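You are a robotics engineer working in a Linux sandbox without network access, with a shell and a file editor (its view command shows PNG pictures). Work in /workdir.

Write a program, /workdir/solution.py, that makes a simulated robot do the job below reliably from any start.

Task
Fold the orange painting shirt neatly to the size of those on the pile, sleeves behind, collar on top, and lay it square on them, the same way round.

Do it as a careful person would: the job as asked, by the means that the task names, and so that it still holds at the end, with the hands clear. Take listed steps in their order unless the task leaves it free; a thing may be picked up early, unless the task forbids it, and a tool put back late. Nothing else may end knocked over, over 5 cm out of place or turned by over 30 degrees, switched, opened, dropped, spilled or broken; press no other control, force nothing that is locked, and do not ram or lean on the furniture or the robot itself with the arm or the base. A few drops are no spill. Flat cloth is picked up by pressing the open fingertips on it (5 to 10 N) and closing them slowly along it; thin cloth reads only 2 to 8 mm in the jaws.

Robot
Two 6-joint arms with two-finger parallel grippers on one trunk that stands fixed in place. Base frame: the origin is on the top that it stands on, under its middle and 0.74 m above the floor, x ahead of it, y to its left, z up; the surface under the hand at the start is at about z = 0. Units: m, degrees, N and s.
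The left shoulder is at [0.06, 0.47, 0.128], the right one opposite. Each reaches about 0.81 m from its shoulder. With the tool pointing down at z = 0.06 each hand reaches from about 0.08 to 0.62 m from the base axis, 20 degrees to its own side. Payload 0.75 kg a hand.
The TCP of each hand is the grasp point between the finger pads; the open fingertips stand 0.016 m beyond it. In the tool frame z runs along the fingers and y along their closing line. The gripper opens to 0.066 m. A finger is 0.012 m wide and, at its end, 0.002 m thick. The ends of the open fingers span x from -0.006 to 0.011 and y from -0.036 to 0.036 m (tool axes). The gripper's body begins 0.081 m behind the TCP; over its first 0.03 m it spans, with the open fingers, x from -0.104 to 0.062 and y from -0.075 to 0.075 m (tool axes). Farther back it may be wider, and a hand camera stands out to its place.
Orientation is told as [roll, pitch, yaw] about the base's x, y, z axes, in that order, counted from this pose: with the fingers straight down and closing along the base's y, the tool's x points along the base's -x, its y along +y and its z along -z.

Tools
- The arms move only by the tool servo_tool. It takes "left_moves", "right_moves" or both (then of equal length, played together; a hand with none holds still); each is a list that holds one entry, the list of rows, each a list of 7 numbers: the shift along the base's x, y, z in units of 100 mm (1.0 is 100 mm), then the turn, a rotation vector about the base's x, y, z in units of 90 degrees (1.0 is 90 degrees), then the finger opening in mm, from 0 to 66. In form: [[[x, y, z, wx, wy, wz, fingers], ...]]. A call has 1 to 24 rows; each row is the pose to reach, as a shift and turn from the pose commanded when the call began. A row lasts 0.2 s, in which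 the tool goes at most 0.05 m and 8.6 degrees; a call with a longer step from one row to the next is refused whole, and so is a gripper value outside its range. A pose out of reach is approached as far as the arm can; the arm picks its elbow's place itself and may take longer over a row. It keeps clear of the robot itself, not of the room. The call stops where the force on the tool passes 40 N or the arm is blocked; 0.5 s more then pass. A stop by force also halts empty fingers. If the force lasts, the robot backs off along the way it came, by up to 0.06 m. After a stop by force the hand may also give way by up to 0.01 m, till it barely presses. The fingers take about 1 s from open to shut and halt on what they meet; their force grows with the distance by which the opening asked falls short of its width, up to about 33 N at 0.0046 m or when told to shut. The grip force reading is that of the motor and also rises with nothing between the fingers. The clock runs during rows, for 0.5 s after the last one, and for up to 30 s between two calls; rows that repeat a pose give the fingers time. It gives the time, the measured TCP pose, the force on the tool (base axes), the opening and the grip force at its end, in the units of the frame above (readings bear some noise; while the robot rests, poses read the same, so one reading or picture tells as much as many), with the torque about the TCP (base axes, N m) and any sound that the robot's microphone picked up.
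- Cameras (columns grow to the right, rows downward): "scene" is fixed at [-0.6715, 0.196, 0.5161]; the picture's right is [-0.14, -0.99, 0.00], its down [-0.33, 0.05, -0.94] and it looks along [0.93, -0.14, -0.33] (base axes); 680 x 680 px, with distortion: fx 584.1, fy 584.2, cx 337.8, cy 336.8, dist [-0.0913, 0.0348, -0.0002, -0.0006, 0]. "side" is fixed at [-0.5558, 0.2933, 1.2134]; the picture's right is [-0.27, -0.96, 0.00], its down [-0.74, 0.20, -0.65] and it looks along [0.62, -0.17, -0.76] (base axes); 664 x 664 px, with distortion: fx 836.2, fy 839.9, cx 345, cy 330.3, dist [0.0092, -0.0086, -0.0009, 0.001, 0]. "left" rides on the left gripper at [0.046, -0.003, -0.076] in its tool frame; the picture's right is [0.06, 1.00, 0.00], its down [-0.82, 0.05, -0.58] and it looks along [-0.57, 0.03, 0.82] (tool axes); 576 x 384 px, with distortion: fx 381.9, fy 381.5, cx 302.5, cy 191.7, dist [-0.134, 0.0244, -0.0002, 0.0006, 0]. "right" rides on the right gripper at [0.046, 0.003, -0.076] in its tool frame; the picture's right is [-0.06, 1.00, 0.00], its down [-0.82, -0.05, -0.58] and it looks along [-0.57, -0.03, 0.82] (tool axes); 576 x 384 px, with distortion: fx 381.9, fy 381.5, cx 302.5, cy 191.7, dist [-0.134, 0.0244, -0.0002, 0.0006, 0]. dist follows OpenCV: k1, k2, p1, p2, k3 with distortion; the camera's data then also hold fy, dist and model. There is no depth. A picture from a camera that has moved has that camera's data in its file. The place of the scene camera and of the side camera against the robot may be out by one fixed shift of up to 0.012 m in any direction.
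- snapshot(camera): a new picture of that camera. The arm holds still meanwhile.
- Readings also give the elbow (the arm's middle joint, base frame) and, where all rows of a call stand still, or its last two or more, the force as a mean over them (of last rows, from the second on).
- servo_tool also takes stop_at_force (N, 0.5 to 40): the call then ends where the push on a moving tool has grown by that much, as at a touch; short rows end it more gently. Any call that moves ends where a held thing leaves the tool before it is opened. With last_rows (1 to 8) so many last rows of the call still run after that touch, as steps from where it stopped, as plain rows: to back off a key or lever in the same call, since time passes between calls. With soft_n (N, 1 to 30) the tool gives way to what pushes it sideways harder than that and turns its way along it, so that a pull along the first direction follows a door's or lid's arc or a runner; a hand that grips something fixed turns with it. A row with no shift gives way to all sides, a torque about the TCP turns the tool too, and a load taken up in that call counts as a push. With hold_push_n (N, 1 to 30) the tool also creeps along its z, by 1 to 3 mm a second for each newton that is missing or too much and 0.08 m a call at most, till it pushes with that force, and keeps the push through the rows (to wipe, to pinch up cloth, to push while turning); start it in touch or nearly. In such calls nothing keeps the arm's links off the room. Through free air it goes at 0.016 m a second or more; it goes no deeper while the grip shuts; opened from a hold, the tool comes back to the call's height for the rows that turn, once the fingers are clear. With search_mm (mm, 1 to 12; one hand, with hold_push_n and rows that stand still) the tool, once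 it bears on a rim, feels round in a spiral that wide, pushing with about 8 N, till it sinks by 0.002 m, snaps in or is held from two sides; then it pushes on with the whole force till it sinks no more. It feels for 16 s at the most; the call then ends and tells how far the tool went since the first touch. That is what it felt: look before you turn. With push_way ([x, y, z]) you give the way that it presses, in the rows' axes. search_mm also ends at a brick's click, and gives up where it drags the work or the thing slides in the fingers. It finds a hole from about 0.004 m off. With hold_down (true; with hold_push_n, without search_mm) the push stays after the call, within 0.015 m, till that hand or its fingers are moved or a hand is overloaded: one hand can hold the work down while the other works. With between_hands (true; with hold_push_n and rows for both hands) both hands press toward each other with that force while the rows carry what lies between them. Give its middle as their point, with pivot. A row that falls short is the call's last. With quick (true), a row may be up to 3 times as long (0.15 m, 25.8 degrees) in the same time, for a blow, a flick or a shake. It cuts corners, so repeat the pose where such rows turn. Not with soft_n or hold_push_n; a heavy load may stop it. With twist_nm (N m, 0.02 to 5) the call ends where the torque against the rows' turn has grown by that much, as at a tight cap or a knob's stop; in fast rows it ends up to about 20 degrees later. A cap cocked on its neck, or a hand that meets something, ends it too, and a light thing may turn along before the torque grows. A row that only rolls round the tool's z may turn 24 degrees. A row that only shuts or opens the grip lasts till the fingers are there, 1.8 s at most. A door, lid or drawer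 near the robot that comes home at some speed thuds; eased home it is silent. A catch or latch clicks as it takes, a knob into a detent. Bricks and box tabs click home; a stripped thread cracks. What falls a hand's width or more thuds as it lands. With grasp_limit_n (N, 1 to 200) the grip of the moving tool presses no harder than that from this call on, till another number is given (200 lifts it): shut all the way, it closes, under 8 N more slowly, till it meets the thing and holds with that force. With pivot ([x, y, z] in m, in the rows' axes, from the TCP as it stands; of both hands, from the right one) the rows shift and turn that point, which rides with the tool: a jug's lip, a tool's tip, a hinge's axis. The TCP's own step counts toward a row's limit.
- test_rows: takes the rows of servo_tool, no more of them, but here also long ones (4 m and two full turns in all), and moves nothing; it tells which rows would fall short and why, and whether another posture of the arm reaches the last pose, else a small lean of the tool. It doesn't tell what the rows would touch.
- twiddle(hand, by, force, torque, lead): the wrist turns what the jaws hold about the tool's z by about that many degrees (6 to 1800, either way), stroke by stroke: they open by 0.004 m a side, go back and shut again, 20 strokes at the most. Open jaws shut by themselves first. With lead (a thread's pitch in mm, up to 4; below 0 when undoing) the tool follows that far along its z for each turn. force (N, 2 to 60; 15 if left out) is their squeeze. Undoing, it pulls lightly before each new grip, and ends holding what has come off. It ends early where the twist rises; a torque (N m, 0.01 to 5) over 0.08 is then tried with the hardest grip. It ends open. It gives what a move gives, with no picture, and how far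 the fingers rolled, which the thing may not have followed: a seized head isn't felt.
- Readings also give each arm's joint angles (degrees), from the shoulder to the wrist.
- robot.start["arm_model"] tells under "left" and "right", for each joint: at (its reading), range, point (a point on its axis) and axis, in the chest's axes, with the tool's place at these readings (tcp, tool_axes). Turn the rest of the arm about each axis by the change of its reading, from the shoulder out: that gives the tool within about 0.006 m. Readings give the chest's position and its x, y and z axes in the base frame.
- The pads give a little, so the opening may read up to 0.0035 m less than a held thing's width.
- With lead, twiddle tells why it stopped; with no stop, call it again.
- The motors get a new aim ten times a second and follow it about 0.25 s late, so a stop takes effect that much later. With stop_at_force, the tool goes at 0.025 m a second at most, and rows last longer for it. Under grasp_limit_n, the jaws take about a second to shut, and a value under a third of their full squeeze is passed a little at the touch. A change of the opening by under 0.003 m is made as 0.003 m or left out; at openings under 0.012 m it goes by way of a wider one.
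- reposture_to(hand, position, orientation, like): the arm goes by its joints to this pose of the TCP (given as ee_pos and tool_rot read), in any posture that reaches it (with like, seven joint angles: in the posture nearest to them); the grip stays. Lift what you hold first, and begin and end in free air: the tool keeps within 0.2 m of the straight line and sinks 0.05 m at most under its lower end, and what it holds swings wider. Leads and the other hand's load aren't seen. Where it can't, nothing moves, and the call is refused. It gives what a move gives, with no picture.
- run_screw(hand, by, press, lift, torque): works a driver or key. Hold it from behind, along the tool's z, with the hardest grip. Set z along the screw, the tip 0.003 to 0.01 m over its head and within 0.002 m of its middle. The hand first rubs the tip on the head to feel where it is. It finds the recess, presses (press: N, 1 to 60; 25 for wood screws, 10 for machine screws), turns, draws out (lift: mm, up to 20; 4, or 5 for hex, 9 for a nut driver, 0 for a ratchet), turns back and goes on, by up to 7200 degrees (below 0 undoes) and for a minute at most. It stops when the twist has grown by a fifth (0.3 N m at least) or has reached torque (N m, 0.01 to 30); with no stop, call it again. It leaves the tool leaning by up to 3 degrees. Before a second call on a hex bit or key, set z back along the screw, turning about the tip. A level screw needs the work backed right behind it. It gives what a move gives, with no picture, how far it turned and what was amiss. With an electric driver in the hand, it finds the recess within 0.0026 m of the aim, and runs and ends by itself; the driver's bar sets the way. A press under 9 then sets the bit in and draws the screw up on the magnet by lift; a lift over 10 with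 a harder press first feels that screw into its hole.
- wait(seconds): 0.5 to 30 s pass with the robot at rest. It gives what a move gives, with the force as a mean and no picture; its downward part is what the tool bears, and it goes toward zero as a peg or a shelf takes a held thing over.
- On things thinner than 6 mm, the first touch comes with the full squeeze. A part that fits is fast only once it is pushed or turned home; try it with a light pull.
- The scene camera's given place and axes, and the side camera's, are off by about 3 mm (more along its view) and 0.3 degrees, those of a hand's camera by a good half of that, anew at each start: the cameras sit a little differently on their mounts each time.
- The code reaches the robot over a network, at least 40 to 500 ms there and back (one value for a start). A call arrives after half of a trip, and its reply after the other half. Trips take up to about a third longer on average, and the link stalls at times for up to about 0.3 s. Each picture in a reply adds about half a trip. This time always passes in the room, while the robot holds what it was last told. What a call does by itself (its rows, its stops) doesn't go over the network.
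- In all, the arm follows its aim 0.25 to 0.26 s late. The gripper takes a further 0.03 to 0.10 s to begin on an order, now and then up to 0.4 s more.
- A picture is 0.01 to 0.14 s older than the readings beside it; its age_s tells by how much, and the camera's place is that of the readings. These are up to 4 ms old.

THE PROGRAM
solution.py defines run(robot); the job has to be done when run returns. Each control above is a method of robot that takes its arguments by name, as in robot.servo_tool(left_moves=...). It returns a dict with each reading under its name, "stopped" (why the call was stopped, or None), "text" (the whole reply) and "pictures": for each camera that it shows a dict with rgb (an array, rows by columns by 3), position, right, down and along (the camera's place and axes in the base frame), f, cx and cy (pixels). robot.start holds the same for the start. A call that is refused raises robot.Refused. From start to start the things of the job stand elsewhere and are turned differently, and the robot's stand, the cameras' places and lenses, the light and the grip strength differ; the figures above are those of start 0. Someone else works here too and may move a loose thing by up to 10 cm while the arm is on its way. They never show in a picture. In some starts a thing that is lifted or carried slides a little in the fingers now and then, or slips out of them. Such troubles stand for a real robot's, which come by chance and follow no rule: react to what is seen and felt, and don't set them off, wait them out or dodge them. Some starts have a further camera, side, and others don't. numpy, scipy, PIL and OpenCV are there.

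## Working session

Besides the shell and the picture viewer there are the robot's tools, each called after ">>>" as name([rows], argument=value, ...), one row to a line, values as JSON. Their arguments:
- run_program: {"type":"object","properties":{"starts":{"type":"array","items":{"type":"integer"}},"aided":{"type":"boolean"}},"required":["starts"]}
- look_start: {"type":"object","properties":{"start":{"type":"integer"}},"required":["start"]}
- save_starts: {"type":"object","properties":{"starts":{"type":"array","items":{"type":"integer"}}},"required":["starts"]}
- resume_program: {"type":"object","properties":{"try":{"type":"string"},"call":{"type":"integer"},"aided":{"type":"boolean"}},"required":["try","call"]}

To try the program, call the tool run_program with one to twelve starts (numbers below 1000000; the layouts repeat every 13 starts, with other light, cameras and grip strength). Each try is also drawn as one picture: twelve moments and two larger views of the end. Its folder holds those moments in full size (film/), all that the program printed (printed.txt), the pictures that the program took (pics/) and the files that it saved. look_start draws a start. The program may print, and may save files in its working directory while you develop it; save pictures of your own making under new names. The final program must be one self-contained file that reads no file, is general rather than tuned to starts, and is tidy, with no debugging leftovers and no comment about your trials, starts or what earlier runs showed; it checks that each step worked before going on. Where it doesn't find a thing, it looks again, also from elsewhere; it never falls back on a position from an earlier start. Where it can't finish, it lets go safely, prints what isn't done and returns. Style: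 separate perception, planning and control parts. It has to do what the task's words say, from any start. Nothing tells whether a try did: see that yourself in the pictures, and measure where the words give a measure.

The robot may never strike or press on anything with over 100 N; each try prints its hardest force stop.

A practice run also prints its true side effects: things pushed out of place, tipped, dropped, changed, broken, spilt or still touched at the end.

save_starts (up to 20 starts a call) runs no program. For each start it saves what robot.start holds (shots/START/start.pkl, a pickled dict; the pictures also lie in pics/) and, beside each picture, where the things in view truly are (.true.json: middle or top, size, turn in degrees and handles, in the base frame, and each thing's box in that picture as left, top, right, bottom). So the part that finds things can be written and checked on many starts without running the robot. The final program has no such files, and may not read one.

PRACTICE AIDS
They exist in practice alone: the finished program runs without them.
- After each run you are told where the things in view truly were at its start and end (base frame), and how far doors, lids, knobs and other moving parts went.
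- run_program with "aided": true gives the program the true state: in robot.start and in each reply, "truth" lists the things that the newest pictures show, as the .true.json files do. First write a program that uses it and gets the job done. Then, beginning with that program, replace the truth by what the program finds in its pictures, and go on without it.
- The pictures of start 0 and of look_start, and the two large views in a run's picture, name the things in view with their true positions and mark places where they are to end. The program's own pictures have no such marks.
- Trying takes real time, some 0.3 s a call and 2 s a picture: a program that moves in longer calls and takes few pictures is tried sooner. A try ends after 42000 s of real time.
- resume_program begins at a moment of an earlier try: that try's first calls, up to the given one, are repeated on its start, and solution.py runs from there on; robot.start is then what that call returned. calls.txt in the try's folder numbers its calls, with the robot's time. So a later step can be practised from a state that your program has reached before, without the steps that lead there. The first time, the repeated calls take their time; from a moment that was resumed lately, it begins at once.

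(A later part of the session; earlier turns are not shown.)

```bash
cd /workdir; ls; ls runs; ls runs/006_start4; cat runs/006_start4/log.txt | cut -c1-260
```

```text
__pycache__
dev
pics
runs
shots
solution.py
src
start0
v
002_start0
003_start0
005_start0
005_start2
005_start3
005_start9
006_start0
006_start10
006_start16
006_start17
006_start3
006_start4
006_start8
006_start9
calls.txt
d
film
film.png
log.txt
m028_heap.jpg
m035_tip1.jpg
m046_tip2.jpg
m057_diag.jpg
m068_flat.jpg
pics
printed.txt
solution.py
#1 view left [[0.169, 0.152, 0.002], [0.166, 0.06, 0.002], [0.186, 0.024, 0.001], [0.209, 0.206, 0.001]] [0.309, 0.06, 0.002] 0.2 0.073
#2 view right [[0.169, 0.152, 0.002], [0.166, 0.06, 0.002], [0.186, 0.024, 0.001], [0.209, 0.206, 0.001]] [0.309, 0.06, 0.002] 0.2 0.073
#3 t=3.9 r=14 l n=14q tip [0.262 0.214 0.342] err [-1.2 -0.   1.4] q [  43  -46  129   29   29 -159] F [1.6, -2.0, 2.1] w 66.0 0.0  
#3 t=3.9 r=14 r n=14q tip [ 0.15  -0.221  0.19 ] err [-0.2 -0.6  0.1] q [  96  -50  149  -48   46 -151] F [-0.1, 2.1, 1.3] w 66.0 0.1  
#4 view left [[0.169, 0.152, 0.002], [0.166, 0.06, 0.002], [0.186, 0.024, 0.001], [0.209, 0.206, 0.001]] [0.309, 0.06, 0.002] 0.2 0.073
#5 view right [[0.169, 0.152, 0.002], [0.166, 0.06, 0.002], [0.186, 0.024, 0.001], [0.209, 0.206, 0.001]] [0.309, 0.06, 0.002] 0.2 0.073
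#6 t=6.6 r=26 l n=8q tip [0.441 0.371 0.514] err [-0.2  1.1  0.7] q [ -11   12   27   56  109 -149] F [-4.5, -0.6, -4.9] w 66.0 0.1  
#6 t=6.6 r=26 r n=8q tip [ 0.179 -0.157  0.477] err [ 0.3 -1.1 -0.7] q [  94    5   37  -50  121 -146] F [0.8, -3.3, -5.0] w 66.0 0.0  
#7 view left [[0.169, 0.152, 0.002], [0.166, 0.06, 0.002], [0.186, 0.024, 0.001], [0.209, 0.206, 0.001]] [0.309, 0.06, 0.002] 0.2 0.073
#8 view right [[0.169, 0.152, 0.002], [0.166, 0.06, 0.002], [0.186, 0.024, 0.001], [0.209, 0.206, 0.001]] [0.309, 0.06, 0.002] 0.2 0.073
#9 t=9.8 r=40 l n=11q tip [0.174 0.264 0.404] err [0.5 2.4 2.4] q [  92  -64  129  -48   48 -105] F [-0.6, 0.4, 1.9] w 66.0 0.1  
#9 t=9.8 r=40 r n=11q tip [ 0.228 -0.352  0.249] err [ 0.8  1.  -0.9] q [ 13 -10 103  25 119 -16] F [3.1, 0.1, 0.9] w 66.0 0.1  
#10 view left [[0.169, 0.152, 0.002], [0.166, 0.06, 0.002], [0.186, 0.024, 0.001], [0.209, 0.206, 0.001]] [0.309, 0.06, 0.002] 0.2 0.073
#11 view right [[0.169, 0.152, 0.002], [0.166, 0.06, 0.002], [0.186, 0.024, 0.001], [0.209, 0.206, 0.001]] [0.309, 0.06, 0.002] 0.2 0.073
#12 t=12.3 r=48 l n=7q tip [0.173 0.286 0.503] err [-0.3 -1.3 -1.3] q [ 90 -21  56 -37 119 -65] F [0.7, 1.6, -4.2] w 66.0 0.1  
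#12 t=12.3 r=48 r n=7q tip [ 0.16  -0.25   0.133] err [ 0.7  0.6 -0.7] q [ 93  -1 119 -32  95  12] F [0.7, 0.7, 1.8] w 66.0 0.0  
#13 view left [[0.169, 0.152, 0.002], [0.166, 0.06, 0.002], [0.186, 0.024, 0.001], [0.209, 0.206, 0.001]] [0.309, 0.06, 0.002] 0.2 0.073
#14 view right [[0.169, 0.152, 0.002], [0.166, 0.06, 0.002], [0.186, 0.024, 0.001], [0.209, 0.206, 0.001]] [0.309, 0.06, 0.002] 0.2 0.073
#15 t=16.3 r=59 l n=15q tip [0.109 0.325 0.389] err [-1.1  0.2  0.5] q [ 34 -38  90  29 117 -15] F [1.1, 0.3, 2.9] w 66.0 0.1  
#15 t=16.3 r=59 r n=15q tip [ 0.259 -0.383  0.258] err [-0.9  0.  -1.3] q [-33 -50 138  57  89 135] F [0.9, -0.9, 2.0] w 66.0 0.0  
#16 view left [[0.169, 0.152, 0.002], [0.166, 0.06, 0.002], [0.186, 0.024, 0.001], [0.209, 0.206, 0.001]] [0.309, 0.06, 0.002] 0.2 0.073
#17 view right [[0.169, 0.152, 0.002], [0.166, 0.06, 0.002], [0.186, 0.024, 0.001], [0.209, 0.206, 0.001]] [0.309, 0.06, 0.002] 0.2 0.073
#18 t=18.8 r=66 l n=7q tip [0.147 0.093 0.434] err [-1.5  0.8  0.9] q [ 59  14  32  41 120  53] F [-0.4, 1.4, -1.5] w 66.0 0.1  
#18 t=18.8 r=66 r n=7q tip [ 0.184 -0.22   0.183] err [1.2 0.2 1.8] q [ 64 -48 147  -2  32 158] F [0.9, 0.3, 1.0] w 66.0 0.0  
#19 view left [[0.169, 0.152, 0.002], [0.166, 0.06, 0.002], [0.186, 0.024, 0.001], [0.209, 0.206, 0.001]] [0.309, 0.06, 0.002] 0.2 0.073
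#20 view right [[0.169, 0.152, 0.002], [0.166, 0.06, 0.002], [0.186, 0.024, 0.001], [0.209, 0.206, 0.001]] [0.309, 0.06, 0.002] 0.2 0.073
#21 t=21.2 r=73 l n=7q tip [0.119 0.032 0.44 ] err [-0.2 -0.5  1. ] q [ 80 -19  91   7  41 152] F [0.3, -3.3, 2.4] w 66.0 0.1  
#21 t=21.2 r=73 r n=7q tip [ 0.383 -0.4    0.487] err [ 0.2 -1.1  0.5] q [-16   5  39  57 120 164] F [-2.9, 0.6, -4.9] w 66.0 0.1  
#22 view left [[0.169, 0.152, 0.002], [0.166, 0.06, 0.002], [0.186, 0.024, 0.001], [0.209, 0.206, 0.001]] [0.309, 0.06, 0.002] 0.2 0.073
#23 view right [[0.169, 0.152, 0.002], [0.166, 0.06, 0.002], [0.186, 0.024, 0.001], [0.209, 0.206, 0.001]] [0.309, 0.06, 0.002] 0.2 0.073
#24 t=23.7 r=81 l n=7q tip [0.304 0.269 0.512] err [-1.  -1.1  1.3] q [  4 -28  84  59  80 166] F [0.1, 0.6, -2.2] w 66.0 0.1  
#24 t=23.7 r=81 r n=7q tip [ 0.168 -0.067  0.418] err [-1.8 -0.4 -0.2] q [ 80  18  24 -11 120 164] F [-1.2, -3.6, -5.6] w 66.0 0.0  
#25 view left [[0.169, 0.152, 0.002], [0.166, 0.06, 0.002], [0.186, 0.024, 0.001], [0.209, 0.206, 0.001]] [0.309, 0.06, 0.002] 0.2 0.073
#26 view right [[0.169, 0.152, 0.002], [0.166, 0.06, 0.002], [0.186, 0.024, 0.001], [0.209, 0.206, 0.001]] [0.309, 0.06, 0.002] 0.2 0.073
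CAL [ 0.2206 -0.211   0.0355] 16 {'left': array([ 0.09, -0.16, -0.04,  0.71, -0.59,  2.32,  0.02, -0.02, -0.  ]), 'right': array([-0.17,  0.13, -0.25, -0.42,  0.57,  0.62, -0.15,  0.09, -0.07])} 3.494466543197632
#27 t=28.6 r=96 l n=7q tip [0.239 0.087 0.235] err [-0.9  0.4  0. ] q [ 51  -3  96  30  69 123] F [0.1, 0.1, 2.1] w 66.0 0.1  
#27 t=28.6 r=96 r n=7q tip [ 0.208 -0.401  0.342] err [ 0.7  0.5 -0.7] q [ 25 -42 100   0 105 165] F [-0.2, 0.3, 2.2] w 66.0 0.0  
#28 view left [[0.169, 0.152, 0.002], [0.166, 0.06, 0.002], [0.186, 0.024, 0.001], [0.209, 0.206, 0.001]] [0.309, 0.06, 0.002] 0.2 0.073
cost 0.24602283641859088
#29 t=31.1 r=101 l n=7q tip [0.302 0.064 0.09 ] err [-1.3 -0.7  1.5] q [61 19 88 -5 64 29] F [-1.3, 3.1, -1.5] w 45.1 0.0  
#29 t=31.1 r=101 r n=7q tip [ 0.208 -0.401  0.342] err [ 0.8  0.6 -1.1] q [ 25 -42 100   0 105 165] F [0.5, 1.2, 1.4] w 66.0 0.1  
#30 t=35.0 r=204 l n=7 tip [ 0.309  0.06  -0.004] err [-2.4 -6.1  6.3] q [61 27 94 -6 50 31] F [-2.3, -0.1, 8.3] w 4.6 28.9  
#31 t=38.2 r=294 l n=13 tip [0.327 0.034 0.443] err [-0.4  1.2  0.1] q [62 15 33 -9 87  9] F [-1.7, 3.1, -5.3] w 4.6 28.7  
#32 t=41.3 r=363 l n=12 tip [0.33 0.25 0.32] err [-0.2 -1.4 -0.7] q [ 36 -13  85   5  88 -13] F [2.7, -2.8, 2.3] w 4.6 28.3  
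#33 t=43.6 r=423 r n=8q tip [0.336 0.081 0.238] err [-3.1  0.9  4.5] q [ 50  47  22  42  90 113] F [0.3, -0.3, 0.5] w 66.0 0.1  
#34 view right [[0.319, 0.201, 0.006], [0.284, 0.25, 0.002], [0.313, 0.24, 0.158], [0.324, 0.254, 0.095]] [0.328, 0.252, 0.319] 0.09 0.345
#35 view side [[0.319, 0.201, 0.006], [0.284, 0.25, 0.002], [0.313, 0.24, 0.158], [0.324, 0.254, 0.095]] [0.328, 0.252, 0.319] 0.09 0.345
cost 0.5407557052532146
#36 t=46.6 r=498 r n=9q tip [0.319 0.195 0.06 ] err [-2.9  1.   3.6] q [ 66  51  49  17  37 -24] F [1.7, 1.4, 0.3] w 40.0 0.1  
#37 t=49.3 r=559 r n=6 tip [ 0.322  0.216 -0.004] err [ 0.8  3.2 10. ] q [ 66  62  40  17  35 -24] F [-0.8, -2.4, 0.8] w 1.8 29.4  
#38 t=50.5 r=590 r n=3 tip [0.322 0.216 0.08 ] err [ 0.3 -0.1 -6.3] q [ 66  58  31  13  47 -19] F [1.6, 1.6, -2.0] w 1.8 29.1  
#39 t=52.1 r=621 l n=4 tip [0.33 0.36 0.2 ] err [ 0.5 -0.1 -0.2] q [ 16 -22 115   9  74 -35] F [2.1, -1.6, 1.7] w 4.6 28.9  
#40 t=53.9 r=656 l n=4 tip [0.322 0.37  0.27 ] err [ 1.4 -0.4 -1.2] q [ 15 -23 103   9  88 -35] F [-1.2, 0.1, -2.1] w 40.5 0.2  
#41 t=55.2 r=683 l n=3q tip [0.205 0.403 0.341] err [-1.9  0.4  1.1] q [ 25 -42 100   0 105   0] F [0.3, 0.1, -2.4] w 66.0 0.0  
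#42 t=58.7 r=750 r n=14 tip [0.3   0.08  0.577] err [-2.8 -1.2  1.1] q [64 18 34  9 37 -7] F [1.0, 0.8, 1.3] w 1.8 29.0  
#43 t=61.9 r=797 r n=13 tip [ 0.3  -0.04  0.39] err [ 1.8  0.5 -1.5] q [ 56  -2  71  12  62 -15] F [2.2, 3.5, 2.8] w 1.8 29.2  
#44 t=63.6 r=825 l n=5q tip [0.283 0.135 0.236] err [-2.6 -3.   0.3] q [ 42  22  62  31 116  44] F [-4.4, 2.9, -2.6] w 66.0 0.1  
#45 view left [[0.295, -0.051, 0.386], [0.395, -0.02, 0.105], [0.328, 0.028, 0.001], [0.367, -0.028, 0.052]] [0.252, 0.116, 0.003] 0.16 0.397
#46 view side [[0.295, -0.051, 0.386], [0.393, -0.027, 0.104], [0.328, 0.028, 0.001], [0.368, -0.026, 0.052]] [0.252, 0.116, 0.003] 0.16 0.397
cost 0.02888312432938648
#47 t=66.2 r=867 l n=7q tip [0.322 0.014 0.06 ] err [-0.7 -2.9  6. ] q [ 60  38  62   0  80 -50] F [-0.8, 1.5, 1.3] w 40.0 0.0  
#48 t=69.3 r=936 l n=6 tip [ 0.322  0.014 -0.004] err [-1.1 -2.8  6.7] q [ 60  42  68   0  71 -50] F [0.8, -1.9, 8.1] w 1.8 28.9  
#49 t=70.4 r=961 l n=2 tip [0.322 0.014 0.04 ] err [-1.1  0.1 -5.6] q [ 60  39  64   0  77 -50] F [0.0, 0.4, -2.4] w 1.8 29.3  
#50 t=75.7 r=1063 l n=19 tip [0.255 0.447 0.36 ] err [-0.6 -1.3 -1.1] q [ -6 -27  87  14 115 -64] F [0.1, 0.4, -3.0] w 1.8 29.4  
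#50 t=75.7 r=1063 r n=19 tip [ 0.195 -0.032  0.39 ] err [-1.2 -1.1  1. ] q [ 71  15  37   4 104  -7] F [-0.3, -3.6, -4.7] w 1.6 29.3  
#51 t=80.1 r=1133 l n=18 tip [0.52  0.49  0.012] err [-0.1 -0.2  1.2] q [ -2  28  89   0  63 -82] F [-4.0, -0.6, 1.7] w 1.8 28.6  
#51 t=80.1 r=1133 r n=18 tip [0.52  0.    0.012] err [ 1.1 -0.2  5.2] q [ 41  61  31  15  71 -42] F [-5.1, -5.1, 0.9] w 1.6 28.8  
#52 view side [[0.517, -0.013, 0.021], [0.344, 0.205, 0.001], [0.532, 0.473, 0.012], [0.214, 0.154, 0.009]] [0.312, 0.397, 0.002] 0.64 0.024
#53 t=82.9 r=1202 l n=4 tip [0.52  0.49  0.082] err [ 0.2  0.3 -4. ] q [ -2  23  83   0  74 -82] F [0.2, 0.2, -2.2] w 24.8 0.1  
#53 t=82.9 r=1202 r n=4 tip [ 0.517 -0.019  0.082] err [ 0.2  0.4 -6.2] q [ 40  54  31  15  77 -41] F [1.3, 1.7, -1.6] w 24.6 0.1  
#54 t=85.4 r=1209 l n=9q tip [0.365 0.363 0.415] err [ 1.2  1.1 -0.5] q [  43   -6   65  -40  111 -119] F [0.3, 1.0, -2.5] w 65.5 0.1  
#54 t=85.4 r=1209 r n=9q tip [ 0.205 -0.404  0.342] err [ 0.5  0.2 -0.1] q [ 25 -42 100   0 105 -41] F [0.4, 1.3, 2.3] w 66.0 0.0  
#55 view left [[0.518, -0.011, 0.01], [0.344, 0.205, 0.001], [0.536, 0.477, 0.005], [0.214, 0.154, 0.009]] [0.311, 0.397, 0.002] 0.64 0.025
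#56 t=87.2 r=1216 l n=4q tip [0.369 0.148 0.415] err [-1.6 -1.   0.8] q [  61   14   37  -32  106 -138] F [-1.9, 4.0, -3.7] w 65.5 0.1  
#56 t=87.2 r=1216 r n=4q tip [ 0.205 -0.404  0.342] err [ 0.8 -1.  -0.2] q [ 25 -42 100   0 105 -41] F [1.4, 0.1, 1.3] w 66.0 0.1  
#57 view left [[0.518, -0.011, 0.01], [0.344, 0.205, 0.001], [0.536, 0.477, 0.005], [0.214, 0.154, 0.009]] [0.311, 0.397, 0.002] 0.64 0.025
W 0.13682532660293562 0.6
cost 0.5550369191592259
#58 t=91.5 r=1229 l n=13q tip [0.456 0.439 0.06 ] err [-1.   0.3  1.2] q [   3   15  100    4   68 -129] F [0.2, -0.5, 1.6] w 35.7 0.1  
#58 t=91.5 r=1229 r n=13q tip [0.247 0.224 0.06 ] err [-1.9  0.8  6.6] q [ 81  53  48 -35  38  48] F [-0.2, -5.5, 1.7] w 36.1 0.1  
#59 t=99.0 r=1410 l n=6 tip [ 0.454  0.437 -0.004] err [ 5.1 -3.4  8.6] q [   3   21  105    5   57 -130] F [1.1, -0.5, 13.1] w 6.2 3.6  
#59 t=99.0 r=1410 r n=6 tip [ 0.261  0.243 -0.004] err [ 2.2  1.9 10.3] q [ 80  65  37 -35  37  47] F [-0.8, -5.9, 1.6] w 3.0 27.9  
#60 t=103.2 r=1479 l n=18 tip [0.27  0.287 0.46 ] err [-0.3  0.2 -0.8] q [ 20 -13  58  32 114 -43] F [-0.8, 0.6, -2.7] w 3.2 28.6  
#60 t=103.2 r=1479 r n=18 tip [0.27  0.013 0.46 ] err [ 1.6  1.  -3.4] q [ 60  17  30  15  83 -14] F [-1.4, -1.2, -2.9] w 3.0 28.2  
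#61 view scene [[0.296, 0.016, 0.105], [0.257, 0.3, 0.13], [0.289, 0.345, 0.37], [0.238, -0.059, 0.427]] [0.246, 0.165, 0.399] 0.14 0.478
#62 view side [[0.292, 0.015, 0.105], [0.257, 0.306, 0.131], [0.286, 0.343, 0.369], [0.234, -0.054, 0.424]] [0.239, 0.165, 0.401] 0.15 0.478
#63 t=108.3 r=1578 l n=20 tip [0.53  0.337 0.012] err [-0.3  1.5  2. ] q [ 14  32  82   5  65 -78] F [-3.9, 0.3, 0.0] w 3.2 28.6  
#63 t=108.3 r=1578 r n=20 tip [0.53  0.063 0.012] err [ 0.7 -1.   6.6] q [ 43  63  32  23  53 -38] F [-5.6, -4.6, 0.2] w 3.0 28.5  
#64 t=110.4 r=1600 l n=4 tip [0.53  0.341 0.082] err [-0.3 -0.9 -3.8] q [ 13  27  76   5  76 -78] F [0.6, 0.8, -2.2] w 25.3 0.0  
#64 t=110.4 r=1600 r n=4 tip [0.521 0.034 0.082] err [ 0.3 -0.3 -5.3] q [ 42  50  44  23  55 -39] F [6.9, 5.6, -0.7] w 25.1 0.1  
#65 t=112.9 r=1605 l n=9q tip [0.361 0.355 0.415] err [ 0.2 -0.4 -0.6] q [  42   -6   62  -35  113 -118] F [0.0, -0.7, -1.3] w 66.0 0.0  
#65 t=112.9 r=1605 r n=9q tip [ 0.205 -0.404  0.342] err [ 1.6  0.2 -0.7] q [ 25 -42 100   0 105 -39] F [0.9, 0.3, 1.6] w 65.5 0.1  
#66 view left [[0.211, 0.041, 0.007], [0.202, 0.347, 0.003], [0.486, 0.415, 0.001], [0.523, -0.026, 0.006]] [0.461, 0.211, 0.006] 0.78 0.037
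#67 t=115.1 r=1609 l n=5q tip [0.364 0.09  0.415] err [-2.6  0.   2.1] q [  60   21   24  -21  104 -153] F [-2.0, 2.3, -3.3] w 66.0 0.1  
#67 t=115.1 r=1609 r n=5q tip [ 0.205 -0.404  0.342] err [ 1.2 -0.1 -1. ] q [ 25 -42 100   0 105 -39] F [0.6, 0.8, 1.1] w 65.5 0.0  
#68 view left [[0.211, 0.041, 0.007], [0.202, 0.347, 0.003], [0.486, 0.415, 0.001], [0.523, -0.026, 0.006]] [0.461, 0.211, 0.006] 0.78 0.037
#69 view side [[0.211, 0.041, 0.007], [0.202, 0.347, 0.003], [0.486, 0.415, 0.001], [0.523, -0.026, 0.006]] [0.461, 0.211, 0.006] 0.78 0.037
```

```bash
cd /workdir; wc -l src/* dev/*; cat src/00_geometry.py src/10_seeing.py
```

```text
   176 src/00_geometry.py
   189 src/10_seeing.py
   207 src/20_reach.py
   130 src/30_control.py
    73 dev/base0.py
     5 dev/build.sh
  4533 dev/cal1.pkl
    48 dev/cal1.py
    34 dev/cal2.py
    50 dev/e1.py
    26 dev/fake.py
    22 dev/geo.py
    48 dev/hooks.py
   750 dev/lib.py
    16 dev/mont.py
    39 dev/sag.py
    49 dev/x1.py
    34 dev/x_common.py
  6429 total
"""Spread out a crumpled T-shirt, fold it like those on the pile and lay it on them."""
import itertools

import cv2
import numpy as np
from scipy import ndimage
from scipy.optimize import least_squares
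from scipy.spatial import cKDTree
from scipy.spatial.transform import Rotation

# ======================================================================================
# Geometry: the arms and the cameras (metres and radians, base frame)
# ======================================================================================

HANDS = ("left", "right")
OTHER = {"left": "right", "right": "left"}
SIDE = {"left": 1.0, "right": -1.0}
SHOULDER = {hand: np.array([0.06, 0.47 * SIDE[hand], 0.1279]) for hand in HANDS}
UPPER_ARM, FOREARM, TOOL_LENGTH = 0.30594, 0.3, 0.1998
ELBOW_CRANK = np.radians(11.31)
# The wrist is kept bent one way, so that no path crosses its singular, straight posture.
JOINT_MIN = np.radians([-60, -98, 22, -160, 12, -167])
JOINT_MAX = np.radians([150, 67, 168, 160, 121, 167])
TOOL_DOWN = np.diag([-1.0, 1.0, -1.0])
FINGERTIP = 0.016
MAST_FOOT, ARM_FOOT = 0.052, 0.108
# Balls (x, y, z, radius in the tool frame) that cover the gripper.
GRIPPER_BALLS = np.array([
    [0, 0, -0.01, 0.015], [0, 0, -0.05, 0.03], [0, 0.055, -0.097, 0.028], [0, -0.055, -0.097, 0.028],
    [-0.078, 0, -0.11, 0.038], [0.044, 0, -0.088, 0.022], [0, 0, -0.14, 0.042], [0, 0, -0.2, 0.042]])
BALL_RADII = np.r_[GRIPPER_BALLS[:, 3], 0.035, 0.035, 0.035, 0.05]
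UP = np.array([0.0, 0.0, 1.0])


class Trouble(Exception):
    """A step could not be done."""


def norm(v):
    return np.linalg.norm(v, axis=-1)


def unit(v):
    return v / np.maximum(norm(v), 1e-9)[..., None]


def heading(angle):
    return np.stack([np.cos(angle), np.sin(angle)], -1)


def bearing(v):
    return np.arctan2(v[..., 1], v[..., 0])


def across(v):
    """The plane vector turned a quarter to the left."""
    return np.stack([-v[..., 1], v[..., 0]], -1)


def wrap(angle, period=2 * np.pi):
    return (angle + period / 2) % period - period / 2


def at_height(xy, z):
    x, y, z = np.broadcast_arrays(np.asarray(xy)[..., 0], np.asarray(xy)[..., 1], z)
    return np.stack([x, y, z], -1).astype(float)


def turn(axis, angle):
    """Rotation matrices about a coordinate axis (0, 1 or 2)."""
    angle = np.asarray(angle, float)
    i, j = (axis + 1) % 3, (axis + 2) % 3
    matrix = np.zeros(angle.shape + (3, 3))
    matrix[..., axis, axis] = 1
    matrix[..., i, i] = matrix[..., j, j] = np.cos(angle)
    matrix[..., j, i] = np.sin(angle)
    matrix[..., i, j] = -np.sin(angle)
    return matrix


def turn_between(start, end):
    return Rotation.from_matrix(end @ np.swapaxes(start, -1, -2)).as_rotvec()


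def arm_chain(hand, q):
    """Elbow, TCP and tool axes at the joint angles q."""
    sense = -SIDE[hand]
    swing = turn(2, sense * q[..., 0])
    elbow = SHOULDER[hand] + UPPER_ARM * (swing @ turn(1, q[..., 1] + ELBOW_CRANK))[..., 2]
    forearm = swing @ turn(1, q[..., 1] + q[..., 2])
    axes = forearm @ turn(2, sense * q[..., 3]) @ turn(1, q[..., 4]) @ turn(2, sense * q[..., 5])
    return elbow, elbow + FOREARM * forearm[..., 2] + TOOL_LENGTH * axes[..., 2], axes


def tool_pose(hand, q):
    return arm_chain(hand, q)[1:]


def joints_for(hand, tcp, axes):
    """Joint angles for tool poses, and whether the arm can take them."""
    sense = -SIDE[hand]
    wrist = tcp - TOOL_LENGTH * axes[..., 2] - SHOULDER[hand]
    span = np.maximum(norm(wrist), 1e-3)
    bend = np.arccos(np.clip((span ** 2 - UPPER_ARM ** 2 - FOREARM ** 2) / (2 * UPPER_ARM * FOREARM), -1, 1))
    rise = np.arccos(np.clip((span ** 2 + UPPER_ARM ** 2 - FOREARM ** 2) / (2 * UPPER_ARM * span), -1, 1))
    upper = np.arctan2(norm(wrist[..., :2]), wrist[..., 2]) - rise
    swing = bearing(wrist)
    rest = np.swapaxes(turn(2, swing) @ turn(1, upper + bend), -1, -2) @ axes
    q = np.stack([sense * swing, upper - ELBOW_CRANK, bend + ELBOW_CRANK,
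                  sense * np.arctan2(rest[..., 1, 2], rest[..., 0, 2]),
                  np.arccos(np.clip(rest[..., 2, 2], -1, 1)),
                  sense * np.arctan2(rest[..., 2, 1], -rest[..., 2, 0])], -1)
    return q, np.all((q > JOINT_MIN) & (q < JOINT_MAX), -1)


def tool_axes(yaw, lean):
    """Fingers that close level, across the heading yaw, and point down, tilted toward it by lean."""
    return turn(2, yaw) @ turn(1, np.pi - np.asarray(lean))


def arm_balls(hand, q):
    """Centres of the balls that cover the gripper and the forearm."""
    elbow, tcp, axes = arm_chain(hand, q)
    gripper = tcp[..., None, :] + GRIPPER_BALLS[:, :3] @ np.swapaxes(axes, -1, -2)
    wrist = gripper[..., -1:, :]
    forearm = wrist + (elbow[..., None, :] - wrist) * np.array([0.22, 0.45, 0.7, 1.0])[:, None]
    return np.concatenate([gripper, forearm], -2)


def gap_between_arms(left_q, right_q):
    left, right = arm_balls("left", left_q), arm_balls("right", right_q)
    gaps = norm(left[..., :, None, :] - right[..., None, :, :]) - BALL_RADII[:, None] - BALL_RADII
    return gaps.min((-1, -2))


class View:
    """A picture with the place and the lens of its camera."""

    def __init__(self, picture):
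        self.rgb = np.ascontiguousarray(picture["rgb"], np.uint8)
        self.position = np.asarray(picture["position"], float)
        self.axes = np.column_stack([picture["right"], picture["down"], picture["along"]])
        self.focal = np.array([picture["f"], picture.get("fy", picture["f"])])
        self.centre = np.array([picture["cx"], picture["cy"]])
        self.distortion = np.asarray(picture.get("dist", np.zeros(5)), float)
        self.hand = self.joints = self.mount = None

    def ride_on(self, hand, joints):
        """Tie the camera to a hand whose joints read so."""
        tcp, axes = tool_pose(hand, joints)
        self.hand, self.joints = hand, joints
        self.mount = axes.T @ (self.position - tcp), axes.T @ self.axes

    def correct(self, errors):
        """Move the camera to where it is with these errors of six joints and of its mount's turn."""
        tcp, axes = tool_pose(self.hand, self.joints + errors[:6])
        self.position = tcp + axes @ self.mount[0]
        self.axes = axes @ cv2.Rodrigues(errors[6:9].copy())[0] @ self.mount[1]

    def project(self, points):
        local = (points - self.position) @ self.axes
        depth = np.maximum(local[..., 2], 1e-3)
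        x, y = local[..., 0] / depth, local[..., 1] / depth
        k1, k2, p1, p2, k3 = self.distortion
        r2 = x * x + y * y
        gain = 1 + r2 * (k1 + r2 * (k2 + r2 * k3))
        bent = np.stack([x * gain + 2 * p1 * x * y + p2 * (r2 + 2 * x * x),
                         y * gain + 2 * p2 * x * y + p1 * (r2 + 2 * y * y)], -1)
        return np.where((r2 < 1.6)[..., None], bent * self.focal + self.centre, -1e4)

    def sample(self, points, image=None):
        """The picture (or an image of its size) at a grid of points; black where they are out of view."""
        pixels = self.project(points).astype(np.float32)
        return cv2.remap(self.rgb if image is None else image, pixels, None, cv2.INTER_LINEAR)


# ======================================================================================
# Perception: colours, the map of the table, the calibration of the arms
# ======================================================================================

CELL = 0.002
MAP_ORIGIN = np.array([-0.26, -0.66])
MAP_SHAPE = (490, 660)
MAP_XY = MAP_ORIGIN + CELL * np.stack(np.indices(MAP_SHAPE), -1)
CLOTH_TOP = 0.004


def to_cells(xy):
    return (np.asarray(xy)[..., :2] - MAP_ORIGIN) / CELL


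def read_map(layer, xy):
    cells = np.clip(np.rint(to_cells(xy)).astype(int), 0, np.array(MAP_SHAPE) - 1)
    return layer[cells[..., 0], cells[..., 1]]


def polygon_mask(polygon):
    mask = np.zeros(MAP_SHAPE, np.uint8)
    cv2.fillPoly(mask, [np.rint(to_cells(polygon)[:, ::-1] * 8).astype(np.int32)], 1, shift=3)
    return mask > 0


def depth_inside(mask):
    """How far each cell lies inside the mask; below zero outside it."""
    inside = cv2.distanceTransform(mask.astype(np.uint8), cv2.DIST_L2, 5)
    outside = cv2.distanceTransform((~mask).astype(np.uint8), cv2.DIST_L2, 5)
    return CELL * np.where(mask, inside - 0.5, 0.5 - outside)


def disc(radius):
    return cv2.getStructuringElement(cv2.MORPH_ELLIPSE, (2 * radius + 1, 2 * radius + 1))


def morph(mask, operation, radius):
    return cv2.morphologyEx(mask.astype(np.uint8), operation, disc(radius)) > 0


def blobs(mask, least):
    """The connected parts of a mask that have at least so many cells, the largest first."""
    _, labels, stats, _ = cv2.connectedComponentsWithStats(mask.astype(np.uint8))
    sizes = stats[1:, cv2.CC_STAT_AREA]
    return [labels == i + 1 for i in np.argsort(-sizes) if sizes[i] >= least]


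def outline(mask):
    contours, _ = cv2.findContours(mask.astype(np.uint8), cv2.RETR_EXTERNAL, cv2.CHAIN_APPROX_NONE)
    return MAP_ORIGIN + CELL * max(contours, key=len)[:, 0, ::-1]


def is_orange(rgb):
    hue, saturation, value = cv2.split(cv2.cvtColor(rgb, cv2.COLOR_RGB2HSV))
    return ((hue < 14) | (hue > 176)) & (saturation > 88) & (value > 42)


def is_blue(rgb):
    red, green, blue = cv2.split(rgb.astype(np.float32))
    return (blue > 1.3 * green + 6) & (blue > 1.15 * red) & (blue > 70)


def is_pale(rgb):
    _, saturation, value = cv2.split(cv2.cvtColor(rgb, cv2.COLOR_RGB2HSV))
    return (saturation <= 88) & (value > 95)


def clear_of_fingers(view):
    """Where the picture is not covered by the open fingers of its own hand (255), with a rim of zeros."""
    mask = np.zeros(view.rgb.shape[:2], np.uint8)
    mask[3:-3, 3:-3] = 255
    if view.hand:
        for finger in ([(0, 124), (184, 85), (190, 130), (92, 384), (0, 384)],
                       [(576, 145), (428, 100), (417, 144), (494, 384), (576, 384)]):
            corners = np.array(finger)
            if view.hand == "right":
                corners[:, 0] = 606 - corners[:, 0]
                corners[corners[:, 0] == 30] += (-30, 9)
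            cv2.fillPoly(mask, [corners.astype(np.int32)], 0)
    return mask


class Mosaic:
    """Pictures laid onto a level plane, each cell from the camera that sees it best."""

    def __init__(self, views, height=CLOTH_TOP):
        self.height = height
        self.views = []
        self.rgb = np.zeros(MAP_SHAPE + (3,), np.uint8)
        self.quality = np.zeros(MAP_SHAPE, np.float32)
        for view in views:
            self.add(view)

    def add(self, view):
        points = at_height(MAP_XY, self.height)
        clear = view.sample(points, np.dstack([view.rgb, clear_of_fingers(view)]))
        rgb = np.ascontiguousarray(clear[..., :3])
        rays = view.position - points
        quality = (clear[..., 3] == 255) * (rays[..., 2] / norm(rays)) ** 3 / norm(rays) ** 0.5
        hidden = morph(~(is_orange(rgb) | is_blue(rgb)) & (rgb.max(-1) < 96), cv2.MORPH_OPEN, 2)
        quality = np.where(morph(hidden, cv2.MORPH_DILATE, 2), 1e-3 * quality, quality)
        better = quality > self.quality
        self.rgb[better], self.quality[better] = rgb[better], quality[better]
        self.views.append(view)

    @property
    def seen(self):
        return self.quality > 0.01


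def find_flower(view, height, near=None):
    """The middle of the largest whole flower print on the plane at that height, or None."""
    rgb = view.sample(at_height(MAP_XY, height))
    for petals in blobs(is_blue(rgb), 300):
        heart = ndimage.binary_fill_holes(petals) & ~petals
        warmth = np.clip(rgb[..., 0].astype(float) - rgb[..., 2], 0, None)[heart]
        if petals.sum() > 3500 or (warmth > 40).sum() < 12:
            continue
        middle = np.average(MAP_XY[heart], axis=0, weights=warmth)
        if norm(middle - MAP_XY[petals].mean(0)) < 0.012 and (near is None or norm(middle - near) < 0.16):
            return middle
    return None


def print_marks(views, flower):
    """Three marks on the pile's print, and their pixels in each hand view that shows it."""
    half, step = 85, 0.001
    offsets = step * (np.stack(np.indices((2 * half + 1, 2 * half + 1))[::-1], -1) - half)
    patches = []
    for view in views:
        middle = find_flower(view, flower[2], flower[:2])
        if middle is not None:
            points = at_height(middle + offsets, flower[2])
            shade = cv2.GaussianBlur(np.log(view.sample(points)[..., 1].astype(np.float32) + 5), (0, 0), 1.5)
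            clear = (view.sample(points, clear_of_fingers(view)) == 255).astype(np.uint8)
            patches.append((unit(view.position - flower)[2] + clear[30:-30, 30:-30].mean(), view, middle, shade, clear))
    marks = np.array([[0, 0], [45, 0], [0, 45]])
    sightings = []
    if patches:
        template = max(patches, key=lambda patch: patch[0])[3][half - 44:half + 45, half - 44:half + 45].copy()
    for _, view, middle, shade, clear in patches:
        warp = np.float32([[1, 0, half - 44], [0, 1, half - 44]])
        try:
            match, warp = cv2.findTransformECC(template, shade, warp, cv2.MOTION_AFFINE, (3, 60, 1e-5), clear, 3)
        except cv2.error:
            continue
        if match > 0.9:
            found = (marks + 44) @ warp[:, :2].T + warp[:, 2] - half
            sightings.append((view, view.project(at_height(middle + step * found, flower[2]))))
    return at_height(step * marks, 0), sightings


def fit_joint_errors(views, flower):
    """The errors of the joint readings that make all views of the pile's print agree.

    Gives the errors by hand, the print's place, and the views that agree with it.
    """
    spread = np.radians([1.0, 0.8, 0.6, 2.5, 2.0, 3.0, 0.15, 0.15, 0.15])
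    values = np.zeros(27)

    def errors_of(values):
        return {"left": values[:9] * spread, "right": values[9:18] * spread}

    def misses(values):
        errors, shifts = errors_of(values), values[18:].reshape(3, 3)
        points = flower + 0.05 * shifts[0] + marks + 0.004 * shifts * [[0], [1], [1]]
        for view, _ in sightings:
            view.correct(errors[view.hand])
        return np.array([view.project(points) - pixels for view, pixels in sightings])

    def residuals(values):
        miss = misses(values)
        return np.r_[miss[:, 0].ravel() / 0.6, (miss[:, 1:] - miss[:, :1]).ravel() / 0.5, values]

    for _ in range(2):
        marks, sightings = print_marks(views, flower)
        if len(sightings) < 4:
            return errors_of(values), flower, []
        values[18:] = 0
        values = least_squares(residuals, values, max_nfev=6).x
        values = least_squares(residuals, values, loss="cauchy", f_scale=3, max_nfev=25).x
        agreeing = [view for (view, _), miss in zip(sightings, misses(values)) if norm(miss[0]) < 2.5]
        flower = flower + 0.05 * values[18:21]
        for view in views:
            view.correct(errors_of(values)[view.hand])
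    return errors_of(values), flower, agreeing
```

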